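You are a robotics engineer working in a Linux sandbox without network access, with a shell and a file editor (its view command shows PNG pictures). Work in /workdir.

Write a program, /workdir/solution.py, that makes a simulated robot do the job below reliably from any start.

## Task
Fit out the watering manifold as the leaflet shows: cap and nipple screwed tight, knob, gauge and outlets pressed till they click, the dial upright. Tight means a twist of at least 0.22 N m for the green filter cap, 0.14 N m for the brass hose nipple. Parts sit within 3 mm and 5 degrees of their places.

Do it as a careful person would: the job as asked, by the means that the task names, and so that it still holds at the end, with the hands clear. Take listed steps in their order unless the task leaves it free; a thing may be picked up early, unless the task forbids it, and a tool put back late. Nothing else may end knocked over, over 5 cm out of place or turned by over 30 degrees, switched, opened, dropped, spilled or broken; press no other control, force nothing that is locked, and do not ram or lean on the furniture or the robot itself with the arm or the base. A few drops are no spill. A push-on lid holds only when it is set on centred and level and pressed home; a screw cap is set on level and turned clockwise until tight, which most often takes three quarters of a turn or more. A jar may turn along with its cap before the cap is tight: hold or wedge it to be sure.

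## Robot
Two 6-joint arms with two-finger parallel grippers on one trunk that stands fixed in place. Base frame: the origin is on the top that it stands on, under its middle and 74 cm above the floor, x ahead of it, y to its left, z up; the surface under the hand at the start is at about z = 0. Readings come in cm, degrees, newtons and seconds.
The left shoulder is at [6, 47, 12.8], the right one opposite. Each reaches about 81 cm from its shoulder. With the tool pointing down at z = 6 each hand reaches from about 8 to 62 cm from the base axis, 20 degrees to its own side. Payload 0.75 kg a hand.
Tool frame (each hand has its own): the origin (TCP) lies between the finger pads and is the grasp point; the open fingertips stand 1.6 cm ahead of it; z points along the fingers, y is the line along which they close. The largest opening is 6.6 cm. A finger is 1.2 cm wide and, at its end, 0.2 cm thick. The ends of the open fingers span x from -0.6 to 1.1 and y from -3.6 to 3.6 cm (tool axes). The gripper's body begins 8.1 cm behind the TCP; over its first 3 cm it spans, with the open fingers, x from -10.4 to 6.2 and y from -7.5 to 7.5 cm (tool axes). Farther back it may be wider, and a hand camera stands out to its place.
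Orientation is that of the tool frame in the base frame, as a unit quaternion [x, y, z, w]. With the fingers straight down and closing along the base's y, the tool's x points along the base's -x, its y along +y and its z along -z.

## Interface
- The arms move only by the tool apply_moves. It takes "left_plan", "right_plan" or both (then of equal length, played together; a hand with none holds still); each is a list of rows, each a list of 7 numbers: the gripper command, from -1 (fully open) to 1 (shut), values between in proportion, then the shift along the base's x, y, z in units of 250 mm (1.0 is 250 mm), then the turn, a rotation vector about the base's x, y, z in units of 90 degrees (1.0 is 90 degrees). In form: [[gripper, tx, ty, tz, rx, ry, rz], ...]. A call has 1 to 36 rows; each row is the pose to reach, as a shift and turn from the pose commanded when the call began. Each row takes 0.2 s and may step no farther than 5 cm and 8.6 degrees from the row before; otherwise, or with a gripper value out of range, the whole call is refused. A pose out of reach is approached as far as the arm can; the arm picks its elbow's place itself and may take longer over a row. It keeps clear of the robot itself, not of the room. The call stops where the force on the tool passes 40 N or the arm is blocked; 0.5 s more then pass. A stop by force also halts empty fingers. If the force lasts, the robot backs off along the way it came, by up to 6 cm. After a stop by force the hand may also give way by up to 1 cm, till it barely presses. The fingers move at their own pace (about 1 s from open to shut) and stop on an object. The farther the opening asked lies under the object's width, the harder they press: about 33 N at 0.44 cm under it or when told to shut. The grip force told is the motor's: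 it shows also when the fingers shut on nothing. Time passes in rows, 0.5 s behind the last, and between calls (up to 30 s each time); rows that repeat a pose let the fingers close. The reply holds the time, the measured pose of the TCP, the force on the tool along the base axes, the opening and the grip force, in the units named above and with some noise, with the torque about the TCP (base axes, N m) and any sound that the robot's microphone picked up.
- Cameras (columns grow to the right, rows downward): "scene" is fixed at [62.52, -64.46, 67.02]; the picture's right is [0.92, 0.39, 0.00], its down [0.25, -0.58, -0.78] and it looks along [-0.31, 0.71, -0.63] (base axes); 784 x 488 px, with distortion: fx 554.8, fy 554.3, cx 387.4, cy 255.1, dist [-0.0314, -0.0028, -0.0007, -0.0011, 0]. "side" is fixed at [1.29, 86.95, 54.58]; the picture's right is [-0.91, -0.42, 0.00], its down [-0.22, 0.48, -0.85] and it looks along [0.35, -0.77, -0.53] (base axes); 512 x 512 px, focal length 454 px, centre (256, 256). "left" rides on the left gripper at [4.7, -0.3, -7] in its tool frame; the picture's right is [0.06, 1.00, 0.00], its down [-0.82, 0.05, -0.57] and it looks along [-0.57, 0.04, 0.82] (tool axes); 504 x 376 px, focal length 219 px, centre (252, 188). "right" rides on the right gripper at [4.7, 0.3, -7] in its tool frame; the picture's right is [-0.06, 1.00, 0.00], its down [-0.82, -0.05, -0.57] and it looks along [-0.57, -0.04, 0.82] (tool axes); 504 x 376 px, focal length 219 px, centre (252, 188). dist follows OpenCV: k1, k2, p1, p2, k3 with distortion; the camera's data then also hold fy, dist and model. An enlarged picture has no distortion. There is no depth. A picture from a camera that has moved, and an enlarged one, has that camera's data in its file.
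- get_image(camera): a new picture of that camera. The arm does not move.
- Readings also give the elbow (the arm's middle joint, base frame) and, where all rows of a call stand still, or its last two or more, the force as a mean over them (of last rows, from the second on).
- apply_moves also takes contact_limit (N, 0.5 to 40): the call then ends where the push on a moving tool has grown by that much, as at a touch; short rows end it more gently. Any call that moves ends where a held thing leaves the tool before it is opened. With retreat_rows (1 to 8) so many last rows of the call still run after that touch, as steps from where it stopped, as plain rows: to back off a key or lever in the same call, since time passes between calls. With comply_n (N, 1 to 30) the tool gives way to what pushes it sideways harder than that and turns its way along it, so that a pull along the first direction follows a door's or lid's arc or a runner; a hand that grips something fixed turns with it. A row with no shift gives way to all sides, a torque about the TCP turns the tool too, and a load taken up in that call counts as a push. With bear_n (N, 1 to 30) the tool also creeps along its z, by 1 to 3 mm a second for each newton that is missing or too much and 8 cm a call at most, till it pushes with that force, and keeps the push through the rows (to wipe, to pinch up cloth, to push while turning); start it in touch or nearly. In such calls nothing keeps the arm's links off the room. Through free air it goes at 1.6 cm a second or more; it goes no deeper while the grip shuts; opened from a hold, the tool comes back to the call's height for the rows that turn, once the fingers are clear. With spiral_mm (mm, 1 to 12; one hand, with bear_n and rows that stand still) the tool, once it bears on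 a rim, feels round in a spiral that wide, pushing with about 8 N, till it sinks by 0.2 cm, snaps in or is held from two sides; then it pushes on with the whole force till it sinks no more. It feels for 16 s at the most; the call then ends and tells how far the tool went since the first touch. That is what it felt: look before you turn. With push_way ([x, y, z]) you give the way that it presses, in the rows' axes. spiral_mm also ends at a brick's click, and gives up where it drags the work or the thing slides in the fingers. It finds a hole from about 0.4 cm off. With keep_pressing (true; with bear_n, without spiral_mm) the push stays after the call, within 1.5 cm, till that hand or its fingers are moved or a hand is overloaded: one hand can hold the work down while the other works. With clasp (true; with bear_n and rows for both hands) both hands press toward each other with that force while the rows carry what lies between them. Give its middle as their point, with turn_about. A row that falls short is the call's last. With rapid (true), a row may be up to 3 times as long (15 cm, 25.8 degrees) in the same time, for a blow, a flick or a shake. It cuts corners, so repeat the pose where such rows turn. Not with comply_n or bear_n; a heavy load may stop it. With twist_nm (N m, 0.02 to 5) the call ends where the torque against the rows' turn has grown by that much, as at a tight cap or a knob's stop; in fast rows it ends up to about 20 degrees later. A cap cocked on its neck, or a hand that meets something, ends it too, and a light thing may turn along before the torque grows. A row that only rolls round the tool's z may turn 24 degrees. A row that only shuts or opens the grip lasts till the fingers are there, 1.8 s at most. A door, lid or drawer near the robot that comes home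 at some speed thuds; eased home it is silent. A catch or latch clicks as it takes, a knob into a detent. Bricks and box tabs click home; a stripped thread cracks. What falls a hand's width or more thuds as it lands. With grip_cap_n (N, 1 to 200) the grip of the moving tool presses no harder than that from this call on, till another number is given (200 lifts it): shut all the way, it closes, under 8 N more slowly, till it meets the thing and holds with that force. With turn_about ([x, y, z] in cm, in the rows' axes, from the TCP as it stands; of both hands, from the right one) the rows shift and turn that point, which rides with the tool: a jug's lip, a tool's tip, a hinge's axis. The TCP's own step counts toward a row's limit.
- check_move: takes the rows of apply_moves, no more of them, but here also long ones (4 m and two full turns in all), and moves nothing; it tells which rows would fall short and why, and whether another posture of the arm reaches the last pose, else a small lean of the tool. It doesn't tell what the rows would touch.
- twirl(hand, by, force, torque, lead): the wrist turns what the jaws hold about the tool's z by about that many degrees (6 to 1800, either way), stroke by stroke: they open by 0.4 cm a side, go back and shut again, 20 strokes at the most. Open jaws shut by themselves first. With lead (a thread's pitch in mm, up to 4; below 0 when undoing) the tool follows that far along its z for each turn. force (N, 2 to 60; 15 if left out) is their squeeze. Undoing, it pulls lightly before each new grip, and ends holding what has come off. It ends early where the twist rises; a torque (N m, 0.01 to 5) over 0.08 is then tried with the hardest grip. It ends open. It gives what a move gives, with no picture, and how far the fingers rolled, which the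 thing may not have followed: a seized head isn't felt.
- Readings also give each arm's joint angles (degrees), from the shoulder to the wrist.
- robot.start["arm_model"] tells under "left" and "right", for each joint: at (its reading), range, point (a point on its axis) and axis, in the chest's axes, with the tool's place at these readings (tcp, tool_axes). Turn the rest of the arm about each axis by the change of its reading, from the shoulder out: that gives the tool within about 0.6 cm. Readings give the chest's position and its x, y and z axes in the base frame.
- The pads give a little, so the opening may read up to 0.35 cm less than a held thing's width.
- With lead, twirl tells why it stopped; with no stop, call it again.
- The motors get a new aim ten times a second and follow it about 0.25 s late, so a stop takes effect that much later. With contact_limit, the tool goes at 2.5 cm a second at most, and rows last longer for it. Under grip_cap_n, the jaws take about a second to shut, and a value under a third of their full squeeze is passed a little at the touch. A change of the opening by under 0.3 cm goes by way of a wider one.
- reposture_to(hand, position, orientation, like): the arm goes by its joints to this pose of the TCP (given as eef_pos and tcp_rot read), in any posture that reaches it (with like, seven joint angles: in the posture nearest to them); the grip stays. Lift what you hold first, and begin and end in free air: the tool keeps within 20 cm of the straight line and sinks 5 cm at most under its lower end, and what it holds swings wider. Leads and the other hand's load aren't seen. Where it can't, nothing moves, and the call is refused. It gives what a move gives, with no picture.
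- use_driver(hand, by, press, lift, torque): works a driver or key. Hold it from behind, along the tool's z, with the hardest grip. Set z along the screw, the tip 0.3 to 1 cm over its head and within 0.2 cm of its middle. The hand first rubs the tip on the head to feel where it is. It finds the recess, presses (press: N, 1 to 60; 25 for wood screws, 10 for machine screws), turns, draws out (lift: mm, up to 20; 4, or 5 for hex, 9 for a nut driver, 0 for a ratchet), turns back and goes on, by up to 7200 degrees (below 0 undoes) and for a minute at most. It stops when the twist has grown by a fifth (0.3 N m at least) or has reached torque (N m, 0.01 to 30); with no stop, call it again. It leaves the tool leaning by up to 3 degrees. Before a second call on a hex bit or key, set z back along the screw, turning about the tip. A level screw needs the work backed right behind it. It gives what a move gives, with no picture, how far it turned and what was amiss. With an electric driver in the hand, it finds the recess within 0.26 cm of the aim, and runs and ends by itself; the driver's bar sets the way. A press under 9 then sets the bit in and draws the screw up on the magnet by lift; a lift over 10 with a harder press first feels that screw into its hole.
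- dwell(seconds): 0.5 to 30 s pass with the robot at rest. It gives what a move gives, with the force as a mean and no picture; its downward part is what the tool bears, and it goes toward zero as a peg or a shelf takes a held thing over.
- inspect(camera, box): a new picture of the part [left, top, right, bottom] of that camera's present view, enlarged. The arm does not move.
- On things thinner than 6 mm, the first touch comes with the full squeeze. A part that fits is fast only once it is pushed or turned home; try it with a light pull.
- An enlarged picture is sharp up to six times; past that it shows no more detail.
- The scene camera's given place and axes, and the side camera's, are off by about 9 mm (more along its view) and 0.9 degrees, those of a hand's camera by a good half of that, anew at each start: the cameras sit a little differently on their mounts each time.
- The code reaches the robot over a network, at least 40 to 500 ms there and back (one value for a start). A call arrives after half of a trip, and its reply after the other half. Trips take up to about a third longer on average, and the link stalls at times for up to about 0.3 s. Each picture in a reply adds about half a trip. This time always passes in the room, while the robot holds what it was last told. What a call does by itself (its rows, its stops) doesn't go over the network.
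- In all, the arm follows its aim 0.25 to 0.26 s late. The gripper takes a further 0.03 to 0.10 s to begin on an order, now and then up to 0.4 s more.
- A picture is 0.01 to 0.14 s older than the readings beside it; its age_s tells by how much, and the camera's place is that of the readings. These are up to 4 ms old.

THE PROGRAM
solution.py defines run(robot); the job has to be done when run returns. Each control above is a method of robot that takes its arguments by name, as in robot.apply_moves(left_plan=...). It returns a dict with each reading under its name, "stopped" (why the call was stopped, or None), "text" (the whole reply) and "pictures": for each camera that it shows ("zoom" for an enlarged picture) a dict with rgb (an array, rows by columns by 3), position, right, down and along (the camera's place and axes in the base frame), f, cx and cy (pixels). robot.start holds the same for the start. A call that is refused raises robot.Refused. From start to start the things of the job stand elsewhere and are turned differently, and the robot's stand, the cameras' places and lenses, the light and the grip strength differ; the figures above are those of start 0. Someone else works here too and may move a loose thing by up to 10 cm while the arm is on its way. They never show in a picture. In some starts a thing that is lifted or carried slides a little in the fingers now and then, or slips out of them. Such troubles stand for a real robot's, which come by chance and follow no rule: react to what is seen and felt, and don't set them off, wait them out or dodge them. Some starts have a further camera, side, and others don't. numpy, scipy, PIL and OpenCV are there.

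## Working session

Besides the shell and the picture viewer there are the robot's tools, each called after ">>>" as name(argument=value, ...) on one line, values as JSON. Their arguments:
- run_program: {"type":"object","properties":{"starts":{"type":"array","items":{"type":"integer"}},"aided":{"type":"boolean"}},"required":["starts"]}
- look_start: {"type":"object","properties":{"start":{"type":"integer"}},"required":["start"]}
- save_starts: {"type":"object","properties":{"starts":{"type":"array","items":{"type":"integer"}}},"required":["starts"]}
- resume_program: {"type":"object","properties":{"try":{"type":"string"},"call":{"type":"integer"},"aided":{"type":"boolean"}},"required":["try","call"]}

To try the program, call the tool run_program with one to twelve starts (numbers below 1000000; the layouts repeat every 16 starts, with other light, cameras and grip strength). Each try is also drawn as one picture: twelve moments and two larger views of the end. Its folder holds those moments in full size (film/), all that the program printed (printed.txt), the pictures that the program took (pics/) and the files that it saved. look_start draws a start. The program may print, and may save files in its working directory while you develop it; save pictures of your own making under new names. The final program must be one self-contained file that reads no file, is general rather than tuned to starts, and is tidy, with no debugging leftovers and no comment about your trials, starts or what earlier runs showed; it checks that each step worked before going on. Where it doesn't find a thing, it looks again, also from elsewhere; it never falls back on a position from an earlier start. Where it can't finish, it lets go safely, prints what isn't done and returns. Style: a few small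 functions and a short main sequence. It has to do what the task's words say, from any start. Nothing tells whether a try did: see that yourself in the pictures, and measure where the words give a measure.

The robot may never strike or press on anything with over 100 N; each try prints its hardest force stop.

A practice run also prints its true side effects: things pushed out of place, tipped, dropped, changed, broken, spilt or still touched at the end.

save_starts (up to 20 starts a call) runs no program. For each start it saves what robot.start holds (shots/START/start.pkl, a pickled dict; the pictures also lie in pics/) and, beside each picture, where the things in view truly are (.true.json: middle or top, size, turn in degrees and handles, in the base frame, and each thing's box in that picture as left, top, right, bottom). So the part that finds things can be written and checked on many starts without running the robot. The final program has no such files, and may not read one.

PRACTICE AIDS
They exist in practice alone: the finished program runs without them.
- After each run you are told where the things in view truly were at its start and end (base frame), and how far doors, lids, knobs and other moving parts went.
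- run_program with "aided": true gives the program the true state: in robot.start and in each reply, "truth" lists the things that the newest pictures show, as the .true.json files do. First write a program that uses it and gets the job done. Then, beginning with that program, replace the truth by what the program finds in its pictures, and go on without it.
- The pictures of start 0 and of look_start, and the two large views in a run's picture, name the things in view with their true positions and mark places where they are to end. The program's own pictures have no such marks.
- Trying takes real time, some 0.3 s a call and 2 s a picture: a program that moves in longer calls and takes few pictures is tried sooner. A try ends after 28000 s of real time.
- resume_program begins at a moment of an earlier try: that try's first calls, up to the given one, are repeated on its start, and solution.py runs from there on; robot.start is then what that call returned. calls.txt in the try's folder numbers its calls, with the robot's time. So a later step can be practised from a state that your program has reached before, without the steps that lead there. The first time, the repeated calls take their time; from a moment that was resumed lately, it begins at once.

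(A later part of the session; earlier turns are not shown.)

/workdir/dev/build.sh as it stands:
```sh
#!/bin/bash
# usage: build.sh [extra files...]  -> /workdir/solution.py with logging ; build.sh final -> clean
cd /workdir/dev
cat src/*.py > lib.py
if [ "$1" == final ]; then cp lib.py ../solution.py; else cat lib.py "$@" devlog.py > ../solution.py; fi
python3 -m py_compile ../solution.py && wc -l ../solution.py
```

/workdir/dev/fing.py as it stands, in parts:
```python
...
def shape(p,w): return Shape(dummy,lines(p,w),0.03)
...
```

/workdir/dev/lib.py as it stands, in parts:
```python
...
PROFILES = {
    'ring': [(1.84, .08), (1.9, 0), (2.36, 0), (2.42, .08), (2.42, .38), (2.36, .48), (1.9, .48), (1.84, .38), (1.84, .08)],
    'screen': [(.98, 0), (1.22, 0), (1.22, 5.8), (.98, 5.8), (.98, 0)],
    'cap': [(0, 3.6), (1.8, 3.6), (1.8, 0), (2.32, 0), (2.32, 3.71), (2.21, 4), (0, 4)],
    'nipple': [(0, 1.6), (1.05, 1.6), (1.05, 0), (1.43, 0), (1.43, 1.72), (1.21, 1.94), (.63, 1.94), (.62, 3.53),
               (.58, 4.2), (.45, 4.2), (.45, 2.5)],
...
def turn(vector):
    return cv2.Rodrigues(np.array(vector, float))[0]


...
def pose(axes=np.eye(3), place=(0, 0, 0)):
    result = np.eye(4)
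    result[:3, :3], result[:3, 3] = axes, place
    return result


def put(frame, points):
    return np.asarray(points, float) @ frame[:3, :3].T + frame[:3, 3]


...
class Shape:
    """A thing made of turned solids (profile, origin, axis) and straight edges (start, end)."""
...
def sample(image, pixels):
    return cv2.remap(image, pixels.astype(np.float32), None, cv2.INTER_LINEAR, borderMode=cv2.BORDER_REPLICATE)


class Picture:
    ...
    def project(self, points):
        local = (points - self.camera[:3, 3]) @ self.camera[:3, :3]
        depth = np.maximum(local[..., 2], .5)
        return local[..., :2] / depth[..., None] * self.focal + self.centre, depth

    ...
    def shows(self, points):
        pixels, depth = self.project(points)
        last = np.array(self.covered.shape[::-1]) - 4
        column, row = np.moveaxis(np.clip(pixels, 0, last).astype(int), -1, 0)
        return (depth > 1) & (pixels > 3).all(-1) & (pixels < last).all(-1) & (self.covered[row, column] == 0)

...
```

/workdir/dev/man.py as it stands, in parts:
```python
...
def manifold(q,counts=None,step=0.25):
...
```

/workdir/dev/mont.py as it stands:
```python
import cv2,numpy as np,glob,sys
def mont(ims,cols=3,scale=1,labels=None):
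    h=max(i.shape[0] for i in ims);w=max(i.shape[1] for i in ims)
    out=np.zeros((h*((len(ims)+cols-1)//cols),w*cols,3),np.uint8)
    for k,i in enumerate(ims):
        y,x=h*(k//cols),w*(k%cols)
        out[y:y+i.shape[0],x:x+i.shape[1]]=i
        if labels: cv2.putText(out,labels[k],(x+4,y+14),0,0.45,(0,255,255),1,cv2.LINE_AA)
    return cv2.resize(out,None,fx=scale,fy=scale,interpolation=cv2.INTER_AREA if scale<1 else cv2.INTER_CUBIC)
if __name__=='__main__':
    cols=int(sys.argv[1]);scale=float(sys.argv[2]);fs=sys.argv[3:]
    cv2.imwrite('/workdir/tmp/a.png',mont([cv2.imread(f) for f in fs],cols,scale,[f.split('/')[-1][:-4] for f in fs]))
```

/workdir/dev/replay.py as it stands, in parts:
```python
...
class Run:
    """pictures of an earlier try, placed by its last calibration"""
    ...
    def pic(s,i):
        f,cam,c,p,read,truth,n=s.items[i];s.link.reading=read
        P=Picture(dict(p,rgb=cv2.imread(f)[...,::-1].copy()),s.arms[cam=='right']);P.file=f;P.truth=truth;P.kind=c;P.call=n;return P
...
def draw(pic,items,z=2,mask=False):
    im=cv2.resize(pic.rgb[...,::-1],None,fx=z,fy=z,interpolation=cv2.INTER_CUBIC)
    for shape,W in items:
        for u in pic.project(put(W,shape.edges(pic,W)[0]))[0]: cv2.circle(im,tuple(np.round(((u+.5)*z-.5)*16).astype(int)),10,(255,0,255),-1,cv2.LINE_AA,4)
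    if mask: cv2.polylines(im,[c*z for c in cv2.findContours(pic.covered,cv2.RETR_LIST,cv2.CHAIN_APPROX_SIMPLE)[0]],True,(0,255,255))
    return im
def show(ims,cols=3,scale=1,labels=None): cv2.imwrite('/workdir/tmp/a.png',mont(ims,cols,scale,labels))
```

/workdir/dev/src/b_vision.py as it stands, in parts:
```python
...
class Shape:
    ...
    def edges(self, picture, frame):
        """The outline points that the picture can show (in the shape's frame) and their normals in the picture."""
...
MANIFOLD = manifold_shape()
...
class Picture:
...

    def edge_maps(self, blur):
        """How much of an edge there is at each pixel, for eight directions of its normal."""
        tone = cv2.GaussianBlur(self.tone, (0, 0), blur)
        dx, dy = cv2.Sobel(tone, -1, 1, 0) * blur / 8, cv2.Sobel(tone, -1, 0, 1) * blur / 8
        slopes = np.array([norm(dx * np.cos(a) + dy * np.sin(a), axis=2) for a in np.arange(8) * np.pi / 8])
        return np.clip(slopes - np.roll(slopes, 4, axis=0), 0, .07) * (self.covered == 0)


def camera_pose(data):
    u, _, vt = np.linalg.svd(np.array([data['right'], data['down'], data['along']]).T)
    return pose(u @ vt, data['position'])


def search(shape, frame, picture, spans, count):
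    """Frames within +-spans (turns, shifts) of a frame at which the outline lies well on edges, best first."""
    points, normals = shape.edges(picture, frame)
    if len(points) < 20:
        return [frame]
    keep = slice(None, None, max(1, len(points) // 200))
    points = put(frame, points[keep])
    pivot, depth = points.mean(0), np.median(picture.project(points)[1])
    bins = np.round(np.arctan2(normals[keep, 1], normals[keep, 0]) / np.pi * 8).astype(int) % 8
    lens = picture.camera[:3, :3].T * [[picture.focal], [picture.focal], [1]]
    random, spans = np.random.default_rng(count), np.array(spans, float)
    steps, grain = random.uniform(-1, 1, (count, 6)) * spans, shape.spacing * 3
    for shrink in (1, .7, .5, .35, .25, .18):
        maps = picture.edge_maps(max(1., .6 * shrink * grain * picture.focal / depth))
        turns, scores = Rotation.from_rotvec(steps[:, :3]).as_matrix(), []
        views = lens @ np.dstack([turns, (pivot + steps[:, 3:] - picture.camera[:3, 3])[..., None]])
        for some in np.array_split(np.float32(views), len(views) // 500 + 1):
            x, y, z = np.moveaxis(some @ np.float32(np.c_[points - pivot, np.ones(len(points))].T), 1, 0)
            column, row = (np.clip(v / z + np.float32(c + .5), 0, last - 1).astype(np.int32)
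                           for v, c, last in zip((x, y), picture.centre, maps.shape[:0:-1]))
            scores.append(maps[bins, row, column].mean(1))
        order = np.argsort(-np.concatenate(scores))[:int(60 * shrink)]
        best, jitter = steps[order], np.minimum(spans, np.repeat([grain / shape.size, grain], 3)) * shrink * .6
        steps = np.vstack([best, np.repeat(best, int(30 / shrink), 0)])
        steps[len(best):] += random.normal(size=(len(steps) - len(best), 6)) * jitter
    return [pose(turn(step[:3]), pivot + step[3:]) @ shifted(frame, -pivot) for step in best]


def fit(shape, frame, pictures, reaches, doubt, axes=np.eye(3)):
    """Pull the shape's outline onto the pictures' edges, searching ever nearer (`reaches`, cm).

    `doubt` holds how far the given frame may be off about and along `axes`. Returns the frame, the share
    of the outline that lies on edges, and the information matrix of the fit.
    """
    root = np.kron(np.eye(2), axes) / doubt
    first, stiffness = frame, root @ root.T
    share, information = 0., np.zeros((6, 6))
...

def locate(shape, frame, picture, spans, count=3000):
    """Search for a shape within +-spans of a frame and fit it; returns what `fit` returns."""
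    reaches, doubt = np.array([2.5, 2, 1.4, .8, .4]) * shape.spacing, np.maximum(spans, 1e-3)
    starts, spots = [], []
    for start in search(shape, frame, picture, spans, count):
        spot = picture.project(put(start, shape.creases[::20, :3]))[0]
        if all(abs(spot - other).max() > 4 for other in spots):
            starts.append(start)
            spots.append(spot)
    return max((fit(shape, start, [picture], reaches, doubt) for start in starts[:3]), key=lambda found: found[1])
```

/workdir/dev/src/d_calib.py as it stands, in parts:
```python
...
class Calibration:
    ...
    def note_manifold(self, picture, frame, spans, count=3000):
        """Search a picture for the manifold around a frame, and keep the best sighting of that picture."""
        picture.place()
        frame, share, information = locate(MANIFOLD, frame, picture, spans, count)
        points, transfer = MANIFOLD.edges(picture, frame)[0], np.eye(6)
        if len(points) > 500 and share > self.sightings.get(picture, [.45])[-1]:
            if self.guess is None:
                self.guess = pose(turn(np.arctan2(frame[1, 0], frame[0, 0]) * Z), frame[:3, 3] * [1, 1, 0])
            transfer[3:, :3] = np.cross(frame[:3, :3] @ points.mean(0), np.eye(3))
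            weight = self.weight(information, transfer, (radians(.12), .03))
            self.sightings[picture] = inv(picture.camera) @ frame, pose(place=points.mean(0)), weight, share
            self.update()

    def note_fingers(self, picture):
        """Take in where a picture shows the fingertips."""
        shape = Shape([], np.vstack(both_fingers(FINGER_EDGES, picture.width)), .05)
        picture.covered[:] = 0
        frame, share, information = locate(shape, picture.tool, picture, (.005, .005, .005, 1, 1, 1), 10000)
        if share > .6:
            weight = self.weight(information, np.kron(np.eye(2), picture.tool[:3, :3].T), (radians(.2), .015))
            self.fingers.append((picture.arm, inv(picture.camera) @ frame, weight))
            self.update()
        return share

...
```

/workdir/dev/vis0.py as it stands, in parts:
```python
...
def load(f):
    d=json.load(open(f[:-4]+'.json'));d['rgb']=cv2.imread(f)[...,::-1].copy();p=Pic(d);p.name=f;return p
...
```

View /workdir/tmp/a.png

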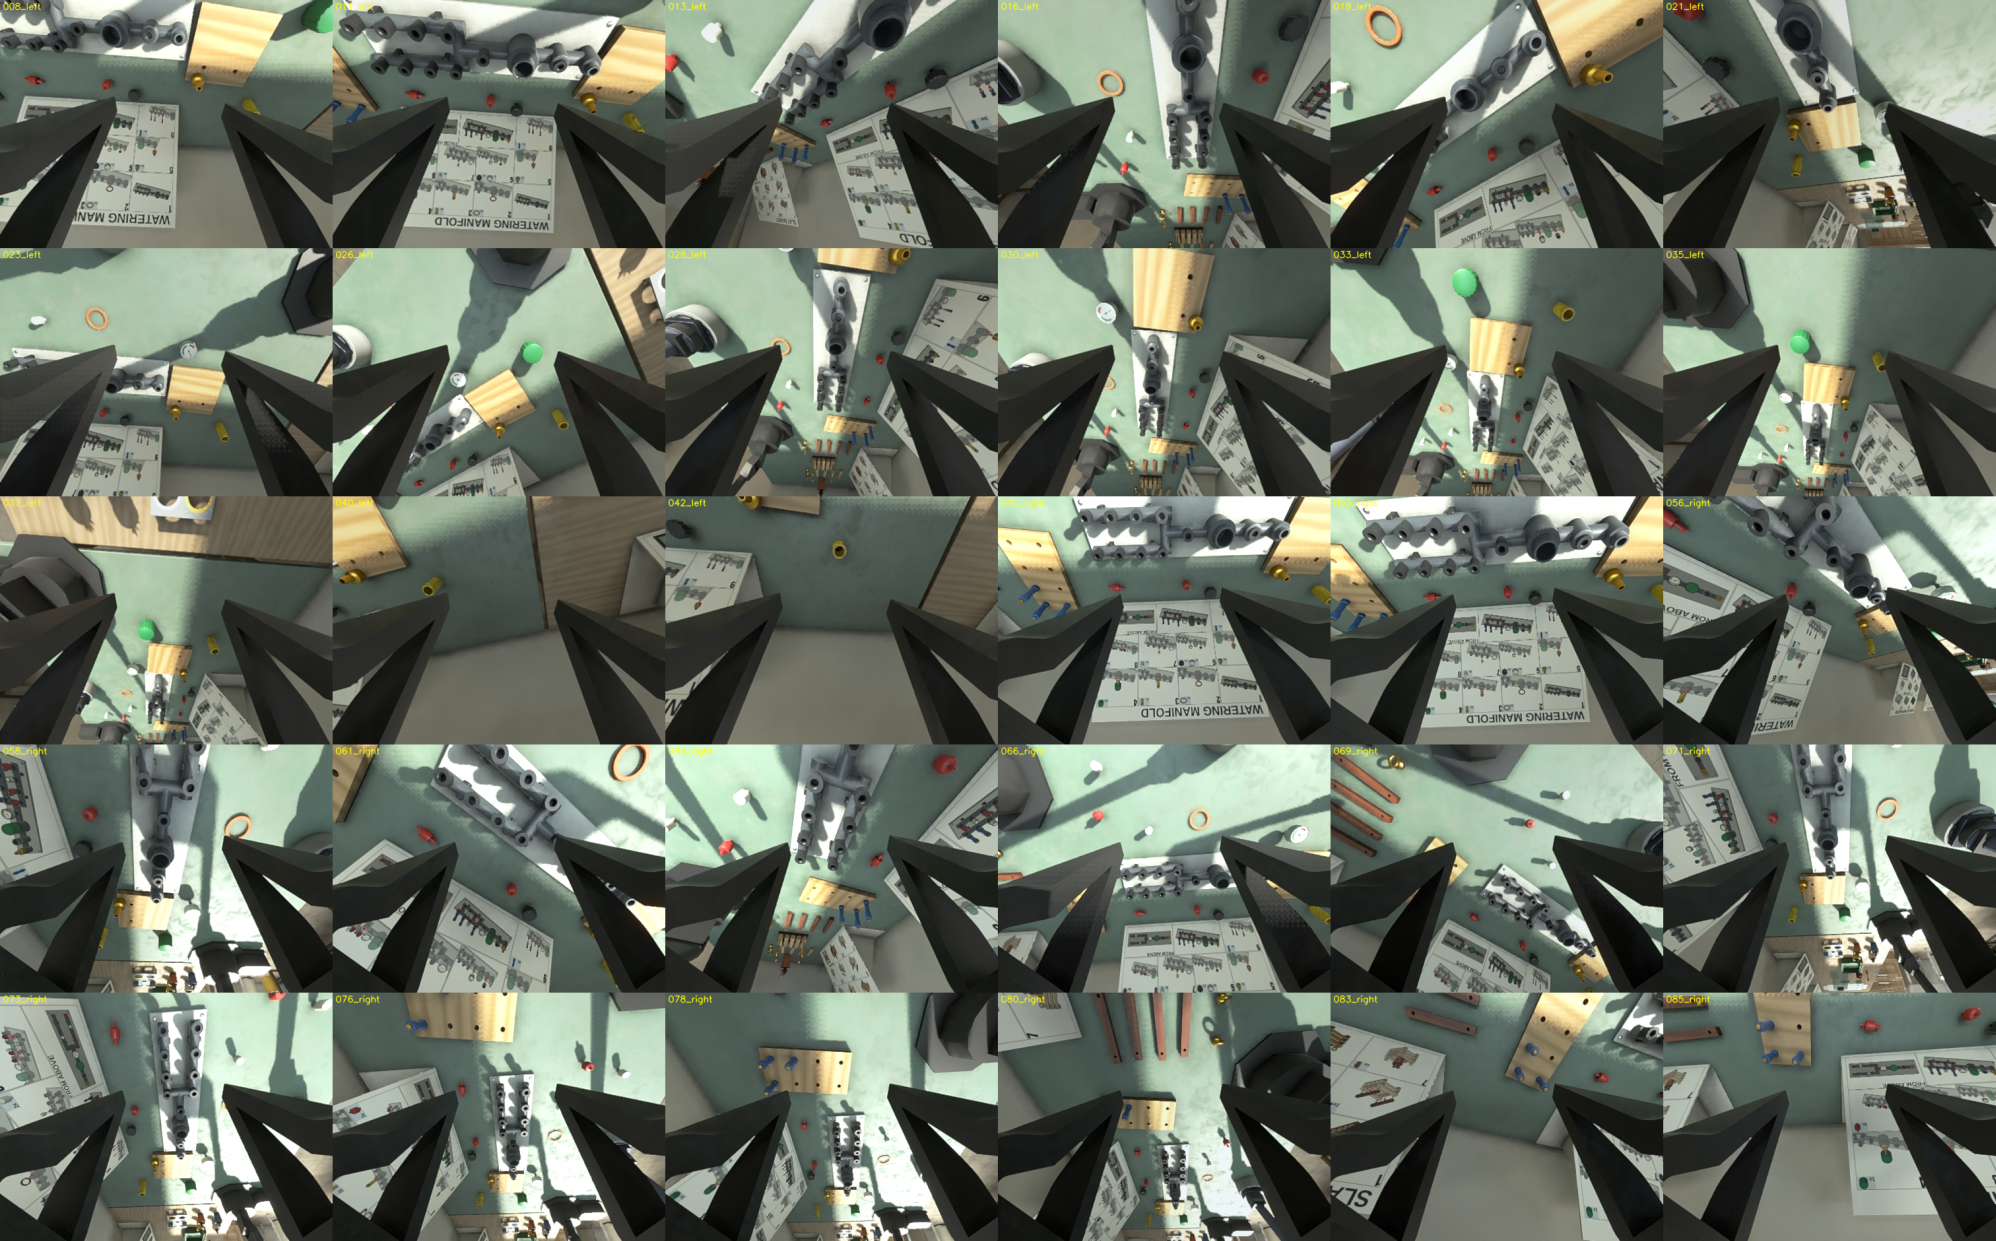

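```bash
cd /workdir/dev; python3 -c "import matplotlib; print(matplotlib.__version__)" 2>&1 | tail -1; cat >> replay.py <<'E'
SURVEYS=sorted(glob.glob('/workdir/runs/017_*')+glob.glob('/workdir/runs/018_*'),key=lambda d:int(d.split('start')[1])%16)
def things(R):
    seen={}
    for _,_,r,_ in R.L:
        for t in r.get('truth') or []: seen[(t['name'],round(t['centre'][0]),round(t['centre'][1]))]=t
    return list(seen.values())
def tkind(t):
    k=t['name'].split()[-1]
    return k if k in PROFILES else None
def tframe(t): return pose(turn(radians(t['yaw'])*Z),(*t['centre'][:2],t['foot_top_z'][0]))
def wides(R): return [R.pic(i) for i,t in enumerate(R.items) if t[2]!='zoom']
E
cat > v1.py <<'E'
from replay import *
data={}
for d in SURVEYS:
    R=Run(d); P=wides(R); T=things(R)
    g=np.array([(x,y,0) for x in np.arange(12,46,1.) for y in np.arange(-40,45,1.)])
    for arm in R.arms:
        ps=[p for p in P if p.arm is arm]
        tab=np.vstack([sample(p.tone,p.project(g[p.shows(g)])[0][None])[0] for p in ps])
        ref=np.median(tab,0); per=np.array([np.median(sample(p.tone,p.project(g[p.shows(g)])[0][None])[0],0) for p in ps if p.shows(g).sum()>200])
        print(d[-7:],arm.name,np.exp(ref)-20,per.std(0))
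        data.setdefault('table',[]).append(tab[::40]-ref)
        for t in T:
            k=tkind(t)
            if 'block' in t['name']:
                k='wood'; pts=np.array(t['centre'])+[[x,y,.9] for x in (-3,0,3) for y in (-3,0,3)]
            elif k and t['tilt']<3:
                r,h=np.max(PROFILES[k],0); loc={'ring':[(2.1*np.cos(a),2.1*np.sin(a),.4) for a in range(6)],'gauge':[(.9*np.cos(a),.9*np.sin(a),3.9) for a in range(6)],
                 'plug':[(0,0,2.1),(0,0,2.6)],'dripper':[(0,0,2),(0,0,2.6)],'mister':[(0,0,z) for z in (2.5,3.5,4.5,5.5)],'nipple':[(0,0,.8),(0,0,1.6),(0,0,2.5)],'knob':[(0,0,2.5),(.7,0,2.8),(-.7,0,2.8)],
                 'screen':[(0,0,z) for z in (1,2,3,4,5)],'cap':[(0,0,z) for z in (1,2,3,4)]}[k]; pts=put(tframe(t),loc)
            else: continue
            for p in ps:
                m=p.shows(pts)&(norm(pts-p.camera[:3,3],axis=1)<50)
                if m.any(): data.setdefault(k,[]).append(sample(p.tone,p.project(pts[m])[0][None])[0]-ref)
        for k,pts in (('pipe',put(R.cal.manifold,[(0,y,3) for y in (-2,3,9,15)])),('plate',put(R.cal.manifold,[(x,y,.8) for y in (3,9,15) for x in (-4.5,4.5)]))):
            for p in ps:
                m=p.shows(pts)
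                if m.any(): data.setdefault(k,[]).append(sample(p.tone,p.project(pts[m])[0][None])[0]-ref)
data={k:np.vstack(v) for k,v in data.items()}
pickle.dump(data,open('/workdir/tmp/col.pkl','wb'))
for k,v in data.items():
    f=np.c_[v.mean(1),v[:,0]-v[:,1],v[:,2]-v[:,1]]
    print('%-8s'%k,len(v),'L',np.percentile(f[:,0],[10,50,90]),'a',np.percentile(f[:,1],[10,50,90]),'b',np.percentile(f[:,2],[10,50,90]))
E
python3 v1.py
```

```text
ModuleNotFoundError: No module named 'matplotlib'
start32 left [148.79 168.8  148.45] [0.07 0.08 0.08]
start32 right [147.4  162.59 140.87] [0.06 0.08 0.08]
start33 left [ 92.76 109.97 102.9 ] [0.06 0.05 0.05]
start33 right [ 97.37 114.15 102.09] [0.06 0.06 0.06]
start34 left [117.77 131.32 113.9 ] [0.07 0.04 0.06]
start34 right [118.74 134.98 117.42] [0.06 0.06 0.05]
start35 left [106.37 122.9  114.19] [0.05 0.05 0.05]
start35 right [101.04 112.62  99.95] [0.04 0.04 0.03]
start20 left [117.27 125.95 110.53] [0.08 0.06 0.06]
start20 right [123.76 133.   112.97] [0.05 0.06 0.05]
start37 left [153.97 166.85 130.27] [0.05 0.06 0.05]
start37 right [146.85 154.07 124.4 ] [0.06 0.07 0.06]
start38 left [ 93.44 112.38 105.48] [0.05 0.05 0.05]
start38 right [111.1  119.35 105.48] [0.05 0.06 0.07]
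start39 left [123.26 124.32 102.34] [0.06 0.06 0.06]
start39 right [122.75 127.9  106.45] [0.06 0.07 0.07]
start40 left [103.36 110.9   97.64] [0.08 0.09 0.1 ]
start40 right [58.09 64.97 57.05] [0.06 0.06 0.07]
start41 left [125.87 136.3  117.11] [0.05 0.06 0.06]
start41 right [129.22 139.43 119.96] [0.05 0.05 0.05]
start42 left [123.57 142.29 134.64] [0.07 0.07 0.07]
start42 right [121.03 135.95 128.09] [0.06 0.07 0.07]
start27 left [142.1  149.52 127.78] [0.22 0.22 0.18]
start27 right [130.94 139.09 125.98] [0.2  0.18 0.16]
start28 left [136.33 152.72 138.66] [0.06 0.07 0.07]
start28 right [124.83 136.84 125.73] [0.05 0.05 0.05]
start29 left [119.67 130.73 105.74] [0.07 0.06 0.06]
start29 right [134.07 140.75 113.24] [0.05 0.05 0.05]
start46 left [139.39 153.5  129.17] [0.04 0.04 0.04]
start46 right [122.58 132.6  107.22] [0.08 0.09 0.07]
start15 left [101.19 113.94 101.43] [0.07 0.08 0.08]
start15 right [88.54 95.25 83.01] [0.03 0.02 0.02]
table    18527 L [-0.41  0.01  0.25] a [-0.04 -0.    0.24] b [-0.16  0.02  0.09]
screen   736 L [-0.84 -0.26 -0.05] a [0.19 0.22 0.26] b [-1.08 -0.79 -0.63]
ring     706 L [-0.24 -0.07  0.09] a [0.05 0.53 0.63] b [-0.34 -0.22  0.01]
cap      530 L [-0.58 -0.15  0.06] a [-0.47 -0.32 -0.23] b [-0.24 -0.17 -0.11]
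nipple   422 L [-0.71 -0.38  0.11] a [0.17 0.26 0.33] b [-0.85 -0.66 -0.43]
knob     485 L [-0.74 -0.45 -0.21] a [0.01 0.08 0.1 ] b [0.07 0.1  0.13]
gauge    1062 L [0.31 0.52 0.63] a [0.03 0.09 0.13] b [0.03 0.08 0.12]
plug     595 L [0.01 0.47 0.65] a [0.05 0.08 0.11] b [0.03 0.07 0.13]
dripper  983 L [-0.54 -0.26 -0.03] a [0.62 0.8  0.91] b [0.01 0.05 0.08]
mister   2016 L [-0.55 -0.38 -0.12] a [-0.23 -0.13  0.1 ] b [0.09 0.36 0.44]
wood     2773 L [-0.19  0.1   0.27] a [0.18 0.27 0.3 ] b [-0.23 -0.18 -0.13]
pipe     1378 L [-0.86 -0.3  -0.07] a [0.04 0.06 0.08] b [0.11 0.13 0.15]
plate    2060 L [-0.07  0.31  0.43] a [0.05 0.08 0.1 ] b [0.05 0.07 0.1 ]
```

```bash
cd /workdir/dev; cat > v2.py <<'E'
from replay import *
import sys
PALETTE = {'table': (0, 0, 0), 'wood': (.1, .27, -.18), 'brown': (-.3, .4, -.05), 'dark': (-.55, .07, .11), 'grey': (0, .08, .09), 'white': (.5, .08, .07),
           'orange': (-.05, .55, -.24), 'yellow': (-.3, .24, -.68), 'green': (-.15, -.3, -.17), 'red': (-.25, .76, .05), 'blue': (-.4, -.13, .34)}
SH=np.uint8([(120,160,120),(200,170,120),(120,70,40),(30,30,30),(128,128,128),(255,255,255),(255,128,0),(255,255,0),(0,200,0),(255,0,0),(0,0,255),(80,0,80)])
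def refs(R,P):
    g=np.array([(x,y,0) for x in np.arange(12,46,1.) for y in np.arange(-40,45,1.)])
    for arm in R.arms:
        arm.table=np.median(np.vstack([sample(p.tone,p.project(g[p.shows(g)])[0][None])[0] for p in P if p.arm is arm]),0)
def labels(p):
    f=(p.tone-p.arm.table)@np.float32([[1/3,1,0],[1/3,-1,-1],[1/3,0,1]])
    l=np.argmin([(((f-c)*[.2,1,1])**2).sum(2) for c in PALETTE.values()],0)
    return np.where(p.covered,len(PALETTE),l).astype(np.uint8)
if __name__=='__main__':
    ims=[]
    for s,idx in (('017_start27',(6,9,21,26)),('017_start40',(6,9,21,26)),('018_start15',(6,9,21,26))):
        R=Run(s);P=wides(R);refs(R,P)
        ims+=[P[i].rgb[...,::-1] for i in idx]+[SH[labels(P[i])][...,::-1] for i in idx]
    show(ims,4,.85)
E
python3 v2.py
```

```text
(no output)
```

View /workdir/tmp/a.png

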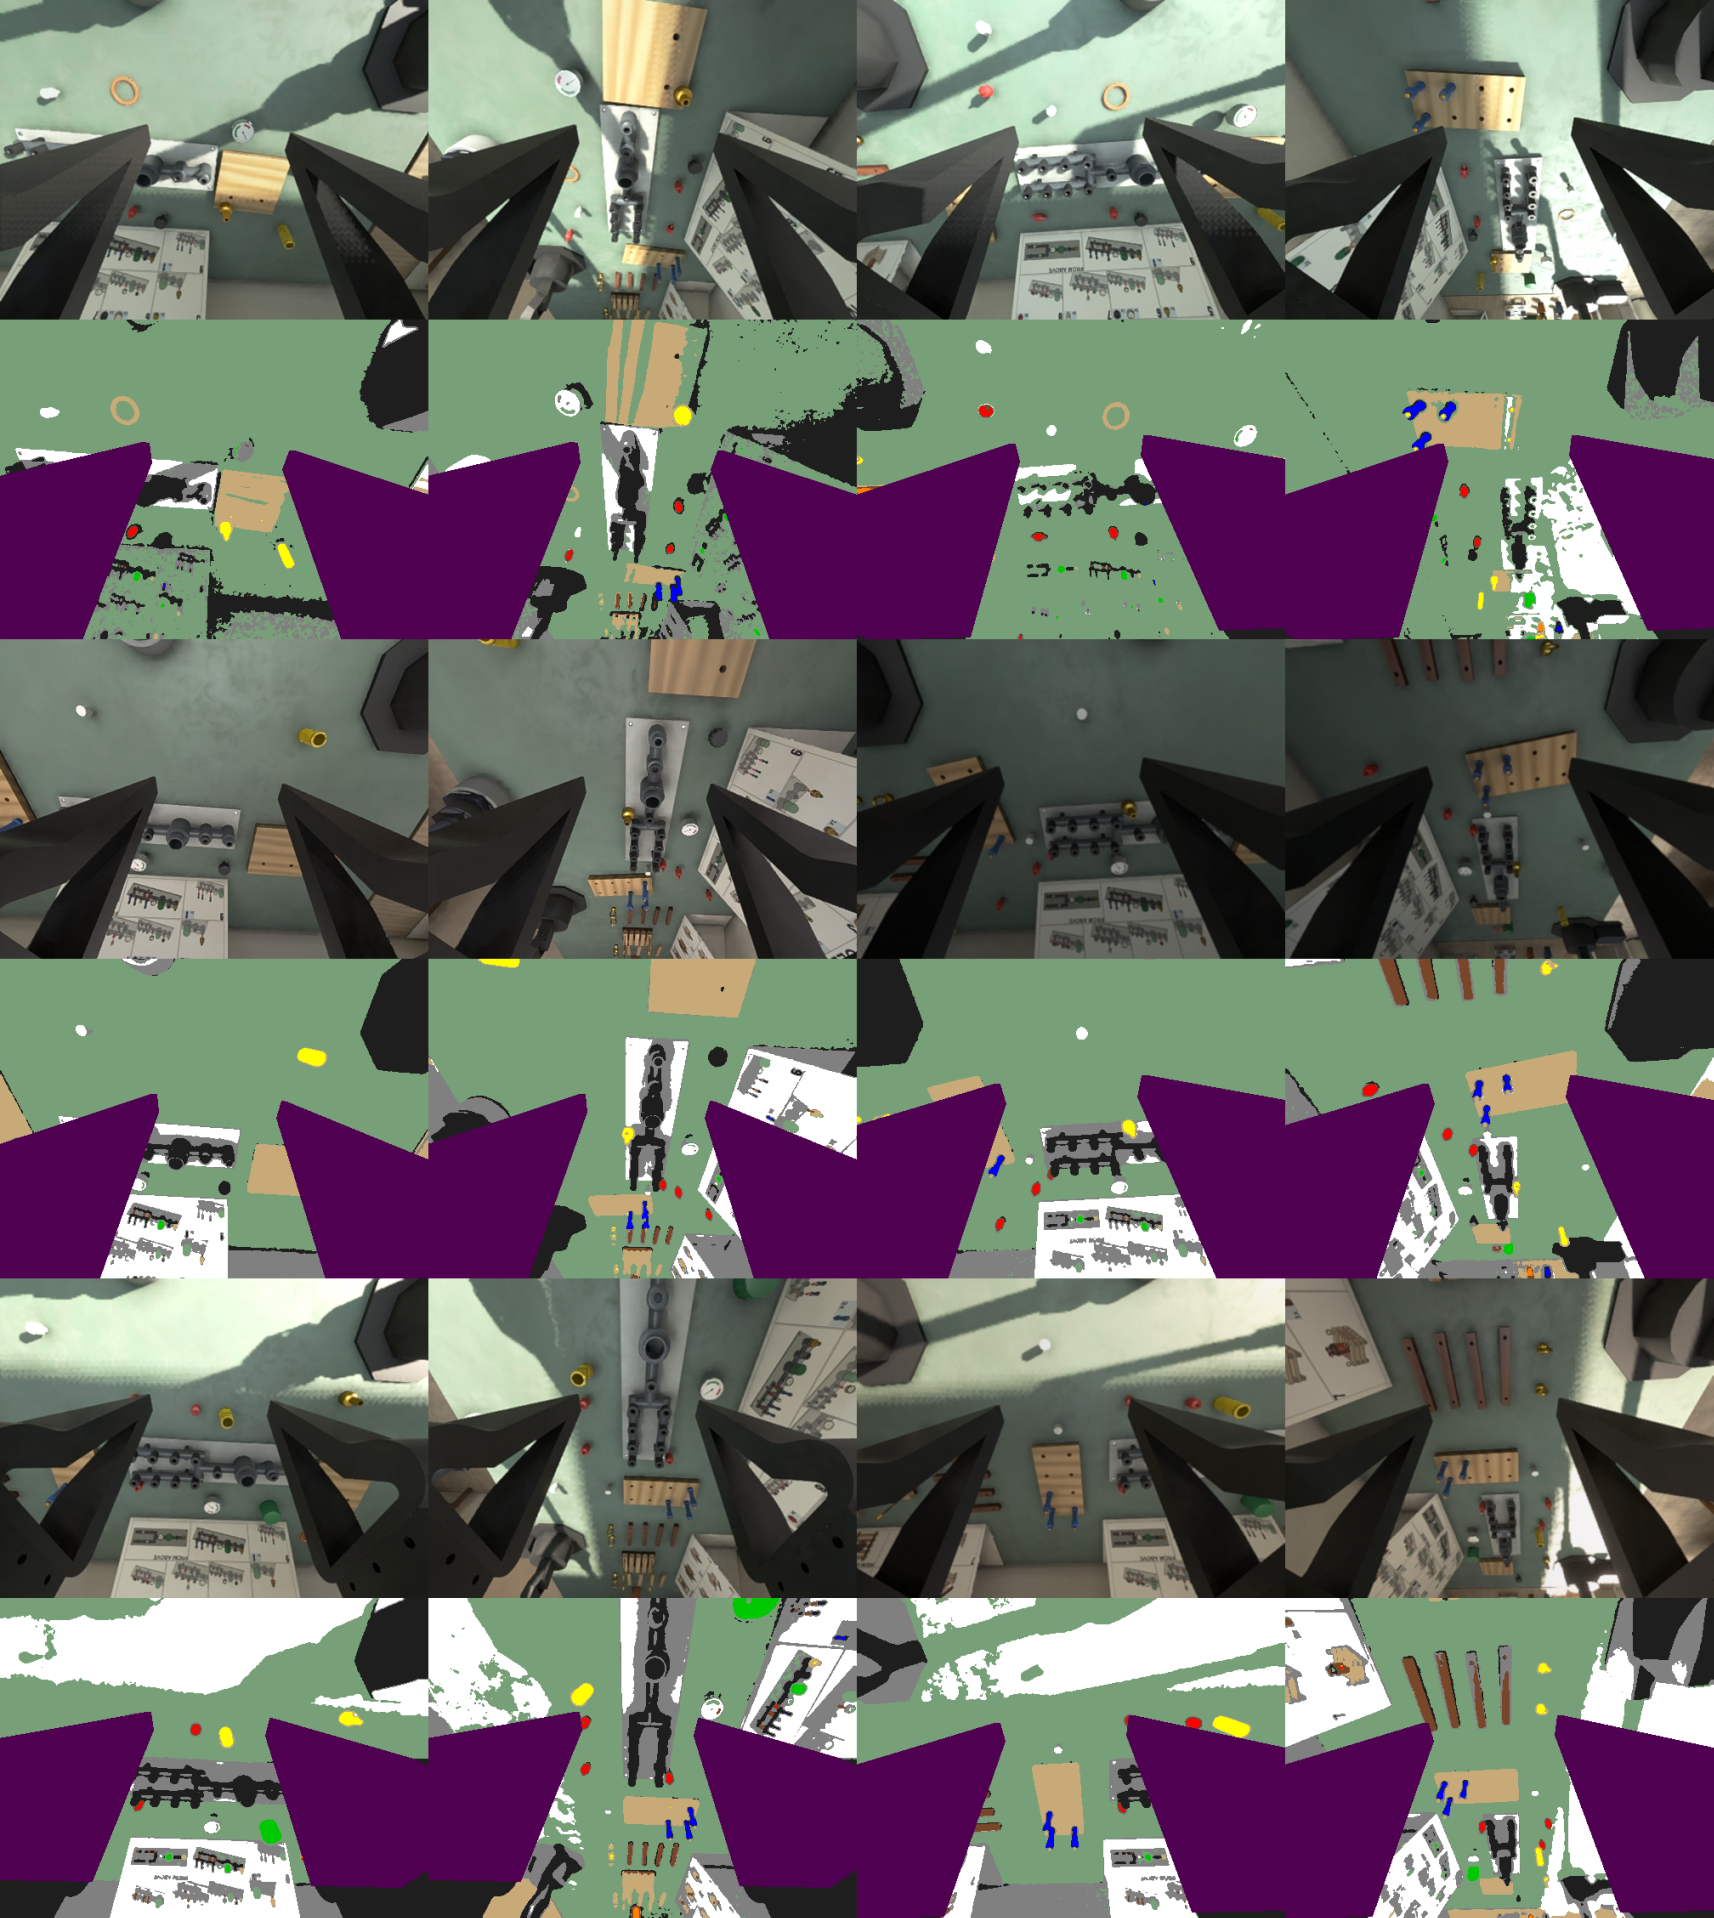

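```bash
cd /workdir/dev; cat > v3.py <<'E'
from replay import *
for d in SURVEYS:
    R=Run(d); T=things(R)
    print(d[-7:],R.cal.manifold[:2,3],[(t['name'],t['centre'][:2],t['size'],t['yaw']) for t in T if 'leaflet' in t['name']])
R=Run('017_start41');P=wides(R);T=things(R)
print([(t['name'],t['centre'],t['size']) for t in T if not tkind(t)])
t=[t for t in T if t['name']=='manifold leaflet'][0]
W=pose(turn(radians(t['yaw']+90)*Z),(*t['centre'][:2],0))
c=[(-9.65,-21,0),(-9.65,21,0),(8,21,26.5),(8,-21,26.5)]
S=Shape([],[(c[i-1],c[i]) for i in range(4)],.5)
show([draw(P[i],[(S,W)],1) for i in (0,1,6,8,9,14,15,16,21,23,24,29)],4)
E
python3 v3.py
```

```text
start32 [36.48  9.08] [('manifold leaflet', [64.3, 16.1], [42.0, 19.3, 26.5], -90.0)]
start33 [36.54  4.09] [('manifold leaflet', [64.4, 4.0], [42.0, 19.3, 26.5], -90.0)]
start34 [36.44  9.08] [('manifold leaflet', [63.1, 11.5], [42.0, 19.3, 26.5], -90.0)]
start35 [30.66 -0.82] [('manifold leaflet', [58.0, -0.9], [42.0, 19.3, 26.5], -93.0)]
start20 [35.83  4.23] [('manifold leaflet', [64.4, -2.9], [42.0, 19.3, 26.5], -91.0)]
start37 [36.09 14.09] [('manifold leaflet', [64.4, 14.0], [42.0, 19.3, 26.5], -90.0)]
start38 [36.94 -1.75] [('manifold leaflet', [64.2, 4.5], [42.0, 19.3, 26.5], -89.0)]
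start39 [36.45 -1.49] [('manifold leaflet', [64.4, -1.1], [42.0, 19.3, 26.5], -88.0)]
start40 [36.62 -0.58] [('manifold leaflet', [62.4, -2.8], [42.0, 19.3, 26.5], -89.0)]
start41 [31.54  3.94] [('manifold leaflet', [58.6, 4.3], [42.0, 19.3, 26.5], -86.0)]
start42 [31.32 -5.89] [('manifold leaflet', [58.1, -5.0], [42.0, 19.3, 26.5], -91.0)]
start27 [31.95 -5.97] [('manifold leaflet', [59.1, -7.3], [42.0, 19.3, 26.5], -90.0)]
start28 [31.52  4.22] [('manifold leaflet', [59.6, 4.5], [42.0, 19.3, 26.5], -89.0)]
start29 [36.16  9.27] [('manifold leaflet', [62.5, 10.0], [42.0, 19.3, 26.5], -92.0)]
start46 [31.26  3.88] [('manifold leaflet', [58.3, 7.3], [42.0, 19.3, 26.5], -91.0)]
start15 [35.82 14.39] [('manifold leaflet', [64.4, 14.0], [42.0, 19.3, 26.5], -90.0)]
[('outlet block', [33.3, -24.2, 0.9], [10.0, 20.0, 1.8]), ('fitting block', [36.5, 34.5, 0.9], [14.0, 14.0, 1.8]), ('dark slat', [28.0, -50.5, 0.8], [13.4, 1.6, 1.5]), ('dark slat', [33.2, -50.1, 0.8], [13.4, 1.6, 1.5]), ('manifold leaflet', [58.6, 4.3, 13.3], [42.0, 19.3, 26.5]), ('eye nut', [21.5, -46.5, 1.8], [2.8, 1.7, 3.7]), ('dark slat', [38.4, -50.5, 0.8], [13.4, 1.6, 1.5]), ('dark slat', [43.6, -50.1, 0.8], [13.4, 1.6, 1.5])]
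```

View /workdir/tmp/a.png

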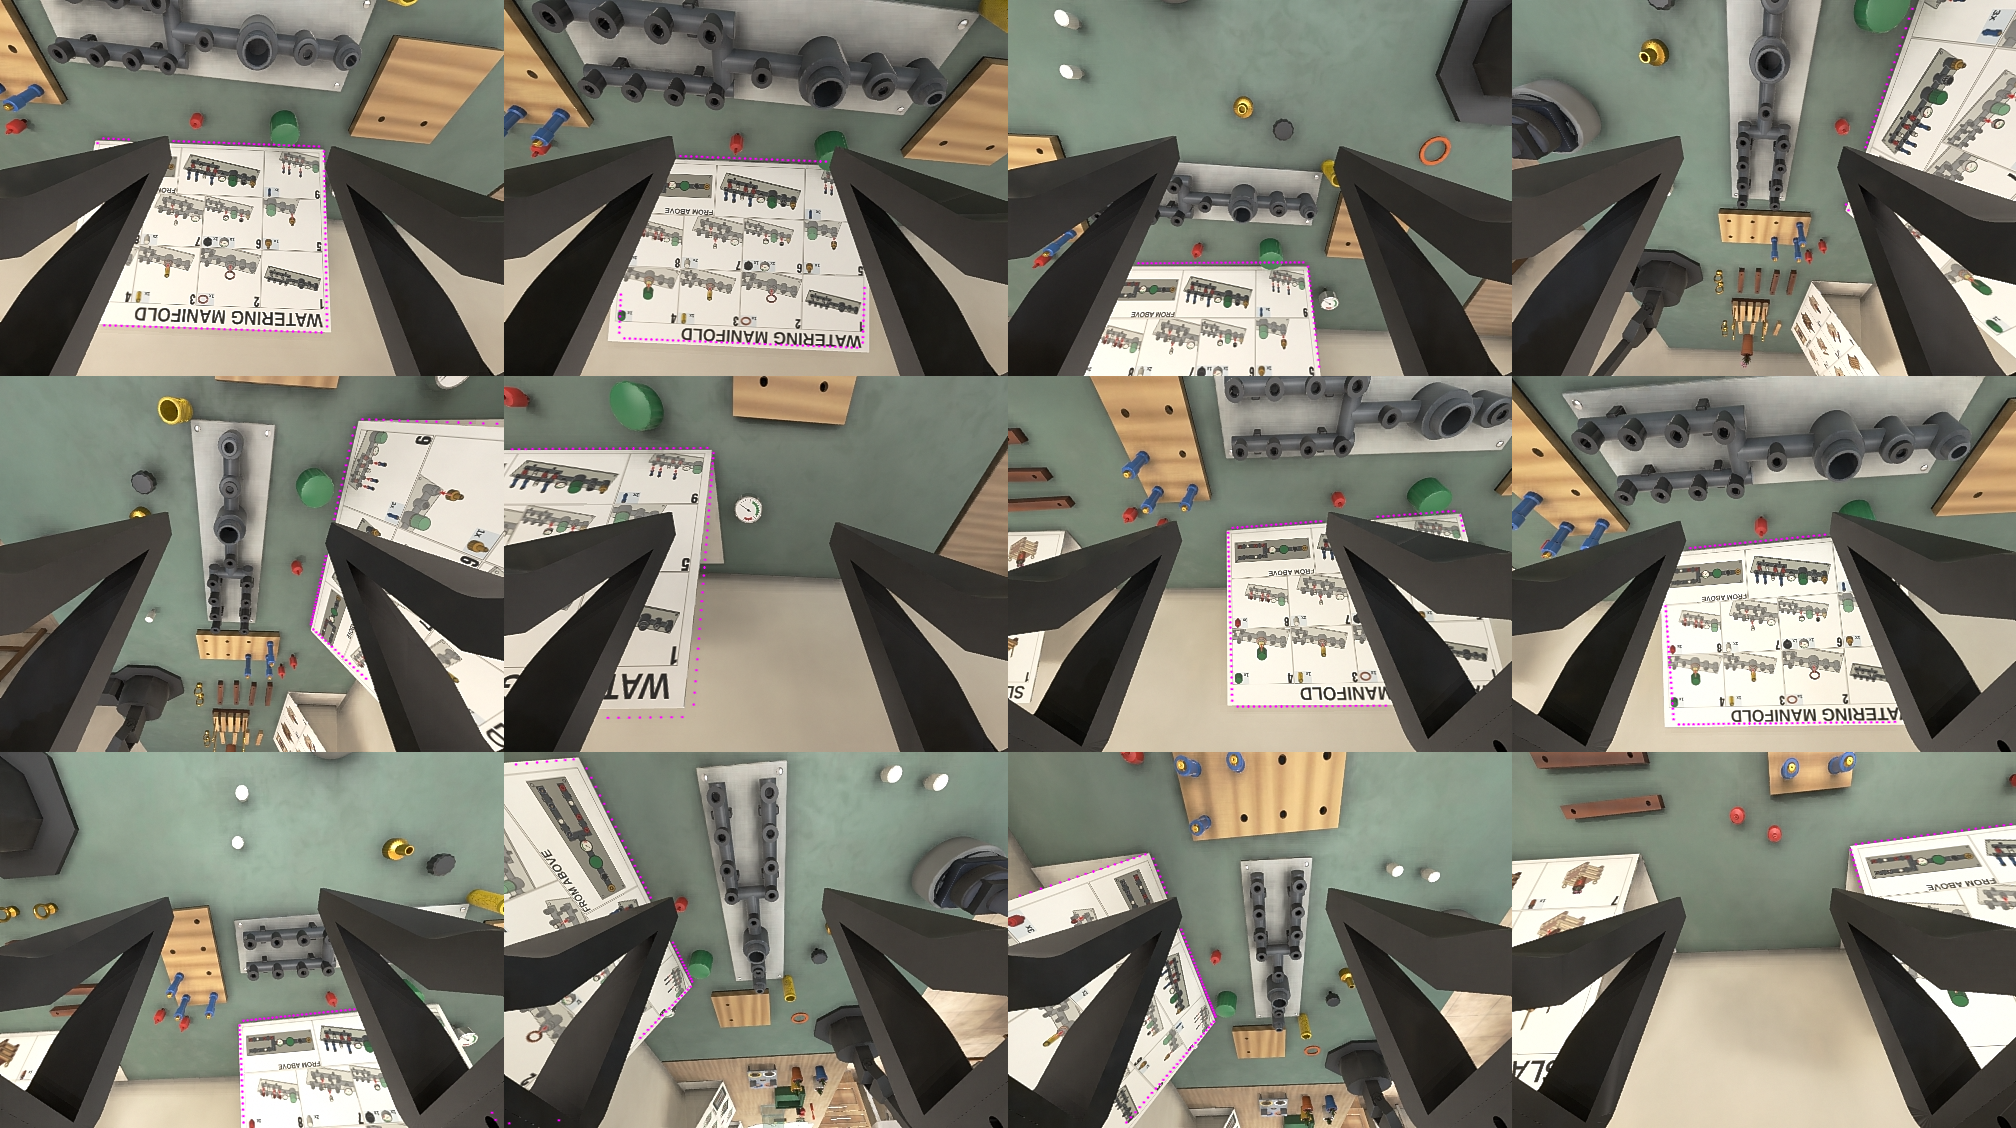

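```bash
cd /workdir/dev; python3 - <<'E'
import json,glob
s=set()
for f in glob.glob('/workdir/shots/*/pics/*.true.json'):
    j=json.load(open(f))
    for v in j.values():
        if isinstance(v,list):
            for t in v:
                if isinstance(t,dict) and 'leaflet' in t.get('name','') and 'manifold' not in t['name']: s.add((int(f.split('/')[3])%16,t['name'],tuple(round(c) for c in t['centre']),tuple(t['size']),t['yaw']))
print(sorted(s))
s=open('src/b_vision.py').read()
a=s.index('    def edge_maps'); b=s.index('def camera_pose')
s=s[:a]+'''    def edge_maps(self, blur, window):
        """How much of an edge there is at each pixel of a window, for eight directions of its normal."""
        tone = cv2.GaussianBlur(self.tone[window], (0, 0), blur)
        dx, dy = cv2.Sobel(tone, -1, 1, 0) * blur / 8, cv2.Sobel(tone, -1, 0, 1) * blur / 8
        xx, xy, yy = (dx * dx).sum(2), (dx * dy).sum(2), (dy * dy).sum(2)
        angles = np.arange(8, dtype=np.float32)[:, None, None] * np.pi / 4
        slopes = np.sqrt(abs(xx + yy + (xx - yy) * np.cos(angles) + 2 * xy * np.sin(angles)) / 2)
        return np.clip(slopes - np.roll(slopes, 4, axis=0), 0, .07) * (self.covered[window] == 0)

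    def edge_scores(self, points, normals, motions, grain):
        """How well an outline lies on edges after each motion (3 x 4 matrices), give or take `grain` cm."""
        views = np.float32(np.diag([self.focal, self.focal, 1]) @ inv(self.camera)[:3] @ motions)
        points = np.float32(np.c_[points, np.ones(len(points))].T)
        x, y, depth = np.moveaxis(views[:200] @ points, 1, 0)
        size, pixels = np.array(self.covered.shape[::-1]), np.dstack([x, y]) / depth[..., None] + self.centre
        low = np.clip(pixels.min((0, 1)) - 12, 0, size - 2).astype(int)
        high = np.clip(pixels.max((0, 1)) + 12, low + 2, size).astype(int)
        maps = self.edge_maps(max(1., grain * self.focal / np.median(depth)), np.s_[low[1]:high[1], low[0]:high[0]])
        bins, scores = np.round(np.arctan2(normals[:, 1], normals[:, 0]) / np.pi * 8).astype(int) % 8, []
        for some in np.array_split(views, len(views) // 500 + 1):
            x, y, depth = np.moveaxis(some @ points, 1, 0)
            column, row = (np.clip(v / depth + np.float32(c + .5), 0, last - 1).astype(np.int32)
                           for v, c, last in zip((x, y), self.centre - low, high - low))
            scores.append(maps[bins, row, column].sum(1))
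        return np.concatenate(scores)


'''+s[b:]
a=s.index('def search('); b=s.index('def fit(')
s=s[:a]+'''def search(shape, frame, pictures, spans, count):
    """Frames within +-spans (turns, shifts) of a frame at which the outline lies well on edges, best first."""
    outlines = [(picture, *shape.edges(picture, frame)) for picture in pictures]
    every = max(1, sum(len(points) for _, points, _ in outlines) // 240)
    outlines = [(picture, put(frame, points[::every]), normals[::every])
                for picture, points, normals in outlines if len(points) > 20]
    if not outlines:
        return [frame]
    pivot = np.vstack([points for _, points, _ in outlines]).mean(0)
    random, spans = np.random.default_rng(count), np.array(spans, float)
    steps, grain = random.uniform(-1, 1, (count, 6)) * spans, shape.spacing * 3
    for shrink in (1, .7, .5, .35, .25, .18):
        motions = np.tile(np.eye(4), (len(steps), 1, 1))
        motions[:, :3, :3] = Rotation.from_rotvec(steps[:, :3]).as_matrix()
        motions[:, :3, 3] = pivot + steps[:, 3:] - motions[:, :3, :3] @ pivot
        scores = sum(picture.edge_scores(*outline, motions, .6 * shrink * grain) for picture, *outline in outlines)
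        order = np.argsort(-scores)[:int(60 * shrink)]
        best, jitter = steps[order], np.minimum(spans, np.repeat([grain / shape.size, grain], 3)) * shrink * .6
        steps = np.repeat(best, int(30 / shrink), 0)
        steps = np.vstack([best, random.permutation(steps + random.normal(size=steps.shape) * jitter)])
    return list(motions[order] @ frame)


'''+s[b:]
a=s.index('def locate(')
s=s[:a]+'''def locate(shape, frame, pictures, spans, count=3000):
    """Search for a shape within +-spans of a frame and fit it; returns what `fit` returns."""
    reaches, doubt = np.array([2.5, 2, 1.4, .8, .4]) * shape.spacing, np.maximum(spans, 1e-3)
    starts, spots = [], []
    for start in search(shape, frame, pictures, spans, count):
        spot = pictures[0].project(put(start, shape.creases[::20, :3]))[0]
        if all(abs(spot - other).max() > 4 for other in spots):
            starts.append(start)
            spots.append(spot)
    return max((fit(shape, start, pictures, reaches, doubt) for start in starts[:3]), key=lambda found: found[1])


'''
s=s.replace("(3 x 4 matrices)","")
s=s.replace("after each motion , give","after each of some motions, give")
open('src/b_vision.py','w').write(s)
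s=open('src/d_calib.py').read()
s=s.replace("locate(MANIFOLD, frame, picture,","locate(MANIFOLD, frame, [picture],").replace("locate(shape, picture.tool, picture,","locate(shape, picture.tool, [picture],")
open('src/d_calib.py','w').write(s)
E
./build.sh final; cat > v3.py <<'E'
from replay import *
c=[(0,-21,0),(0,21,0),(15.3,21,26.5),(15.3,-21,26.5)]
S=Shape([],[(c[i-1],c[i]) for i in range(4)],.5)
ims=[]
for d in SURVEYS:
    R=Run(d); T=things(R); P=wides(R); t0=time.time()
    t=[t for t in T if t['name']=='manifold leaflet'][0]
    W,share,H=locate(S,pose(place=(52,R.cal.manifold[1,3],0)),[P[i] for i in (0,1,8,9,15,16,23,24)],(0,0,.08,6,12,0),10000)
    W2,share2,H=locate(S,pose(place=(52,-66,0)),[P[i] for i in (25,26,27,28,29,9)],(0,0,.08,6,8,0),10000)
    print(d[-7:],round(share,2),W[:2,3]+[9.65,0]-t['centre'][:2],round(np.degrees(np.arctan2(W[1,0],W[0,0]))-90-t['yaw'],1),round(share2,2),W2[:2,3],np.degrees(np.arctan2(W2[1,0],W2[0,0])).round(1),round(time.time()-t0,1))
    ims.append(draw(P[28],[(S,W),(S,W2)],1))
show(ims,4,.8)
E
python3 v3.py
```

```text
[]
773 ../solution.py
start32 0.49 [ 0.47 -0.21] 0.2 0.72 [ 55.25 -64.67] 0.0 1.8
start33 0.42 [0.55 0.15] -0.8 0.51 [ 55.09 -69.96] 1.5 1.5
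start34 0.34 [0.4  0.45] 0.4 0.65 [ 54.83 -64.68] 0.1 1.7
start35 0.51 [-0.43  0.87] -0.0 0.75 [ 49.26 -74.84] 0.2 1.8
start20 0.7 [-0.15  0.73] 1.4 0.66 [ 55.43 -69.63] 0.9 1.5
start37 0.76 [ 0.03 -0.26] 0.1 0.56 [ 54.82 -59.79] 0.1 1.3
start38 0.78 [ 0.9  -1.49] -1.7 0.66 [ 53.89 -76.23] -0.4 1.4
start39 0.39 [ 0.44 -1.31] -1.7 0.82 [ 53.74 -75.89] -0.9 1.4
start40 0.3 [0.59 0.14] 0.1 0.71 [ 55.61 -74.67] 0.5 1.3
start41 0.39 [ 0.41 -0.56] -0.2 0.76 [ 49.99 -70.02] -0.0 2.1
start42 0.58 [0.15 0.1 ] 0.4 0.41 [ 49.78 -75.98] 0.5 2.2
start27 0.34 [0.93 0.01] 0.3 0.51 [ 50.09 -75.09] 0.3 1.9
start28 0.39 [0.38 0.21] 0.3 0.79 [ 50.15 -69.79] 0.1 2.1
start29 0.3 [0.05 0.6 ] 0.9 0.81 [ 55.29 -64.39] 0.5 1.5
start46 0.45 [ 0.12 -0.33] -1.3 0.68 [ 48.37 -70.46] -1.0 1.8
start15 0.74 [-0.31  0.31] 0.6 0.65 [ 55.14 -59.31] 0.6 1.4
```

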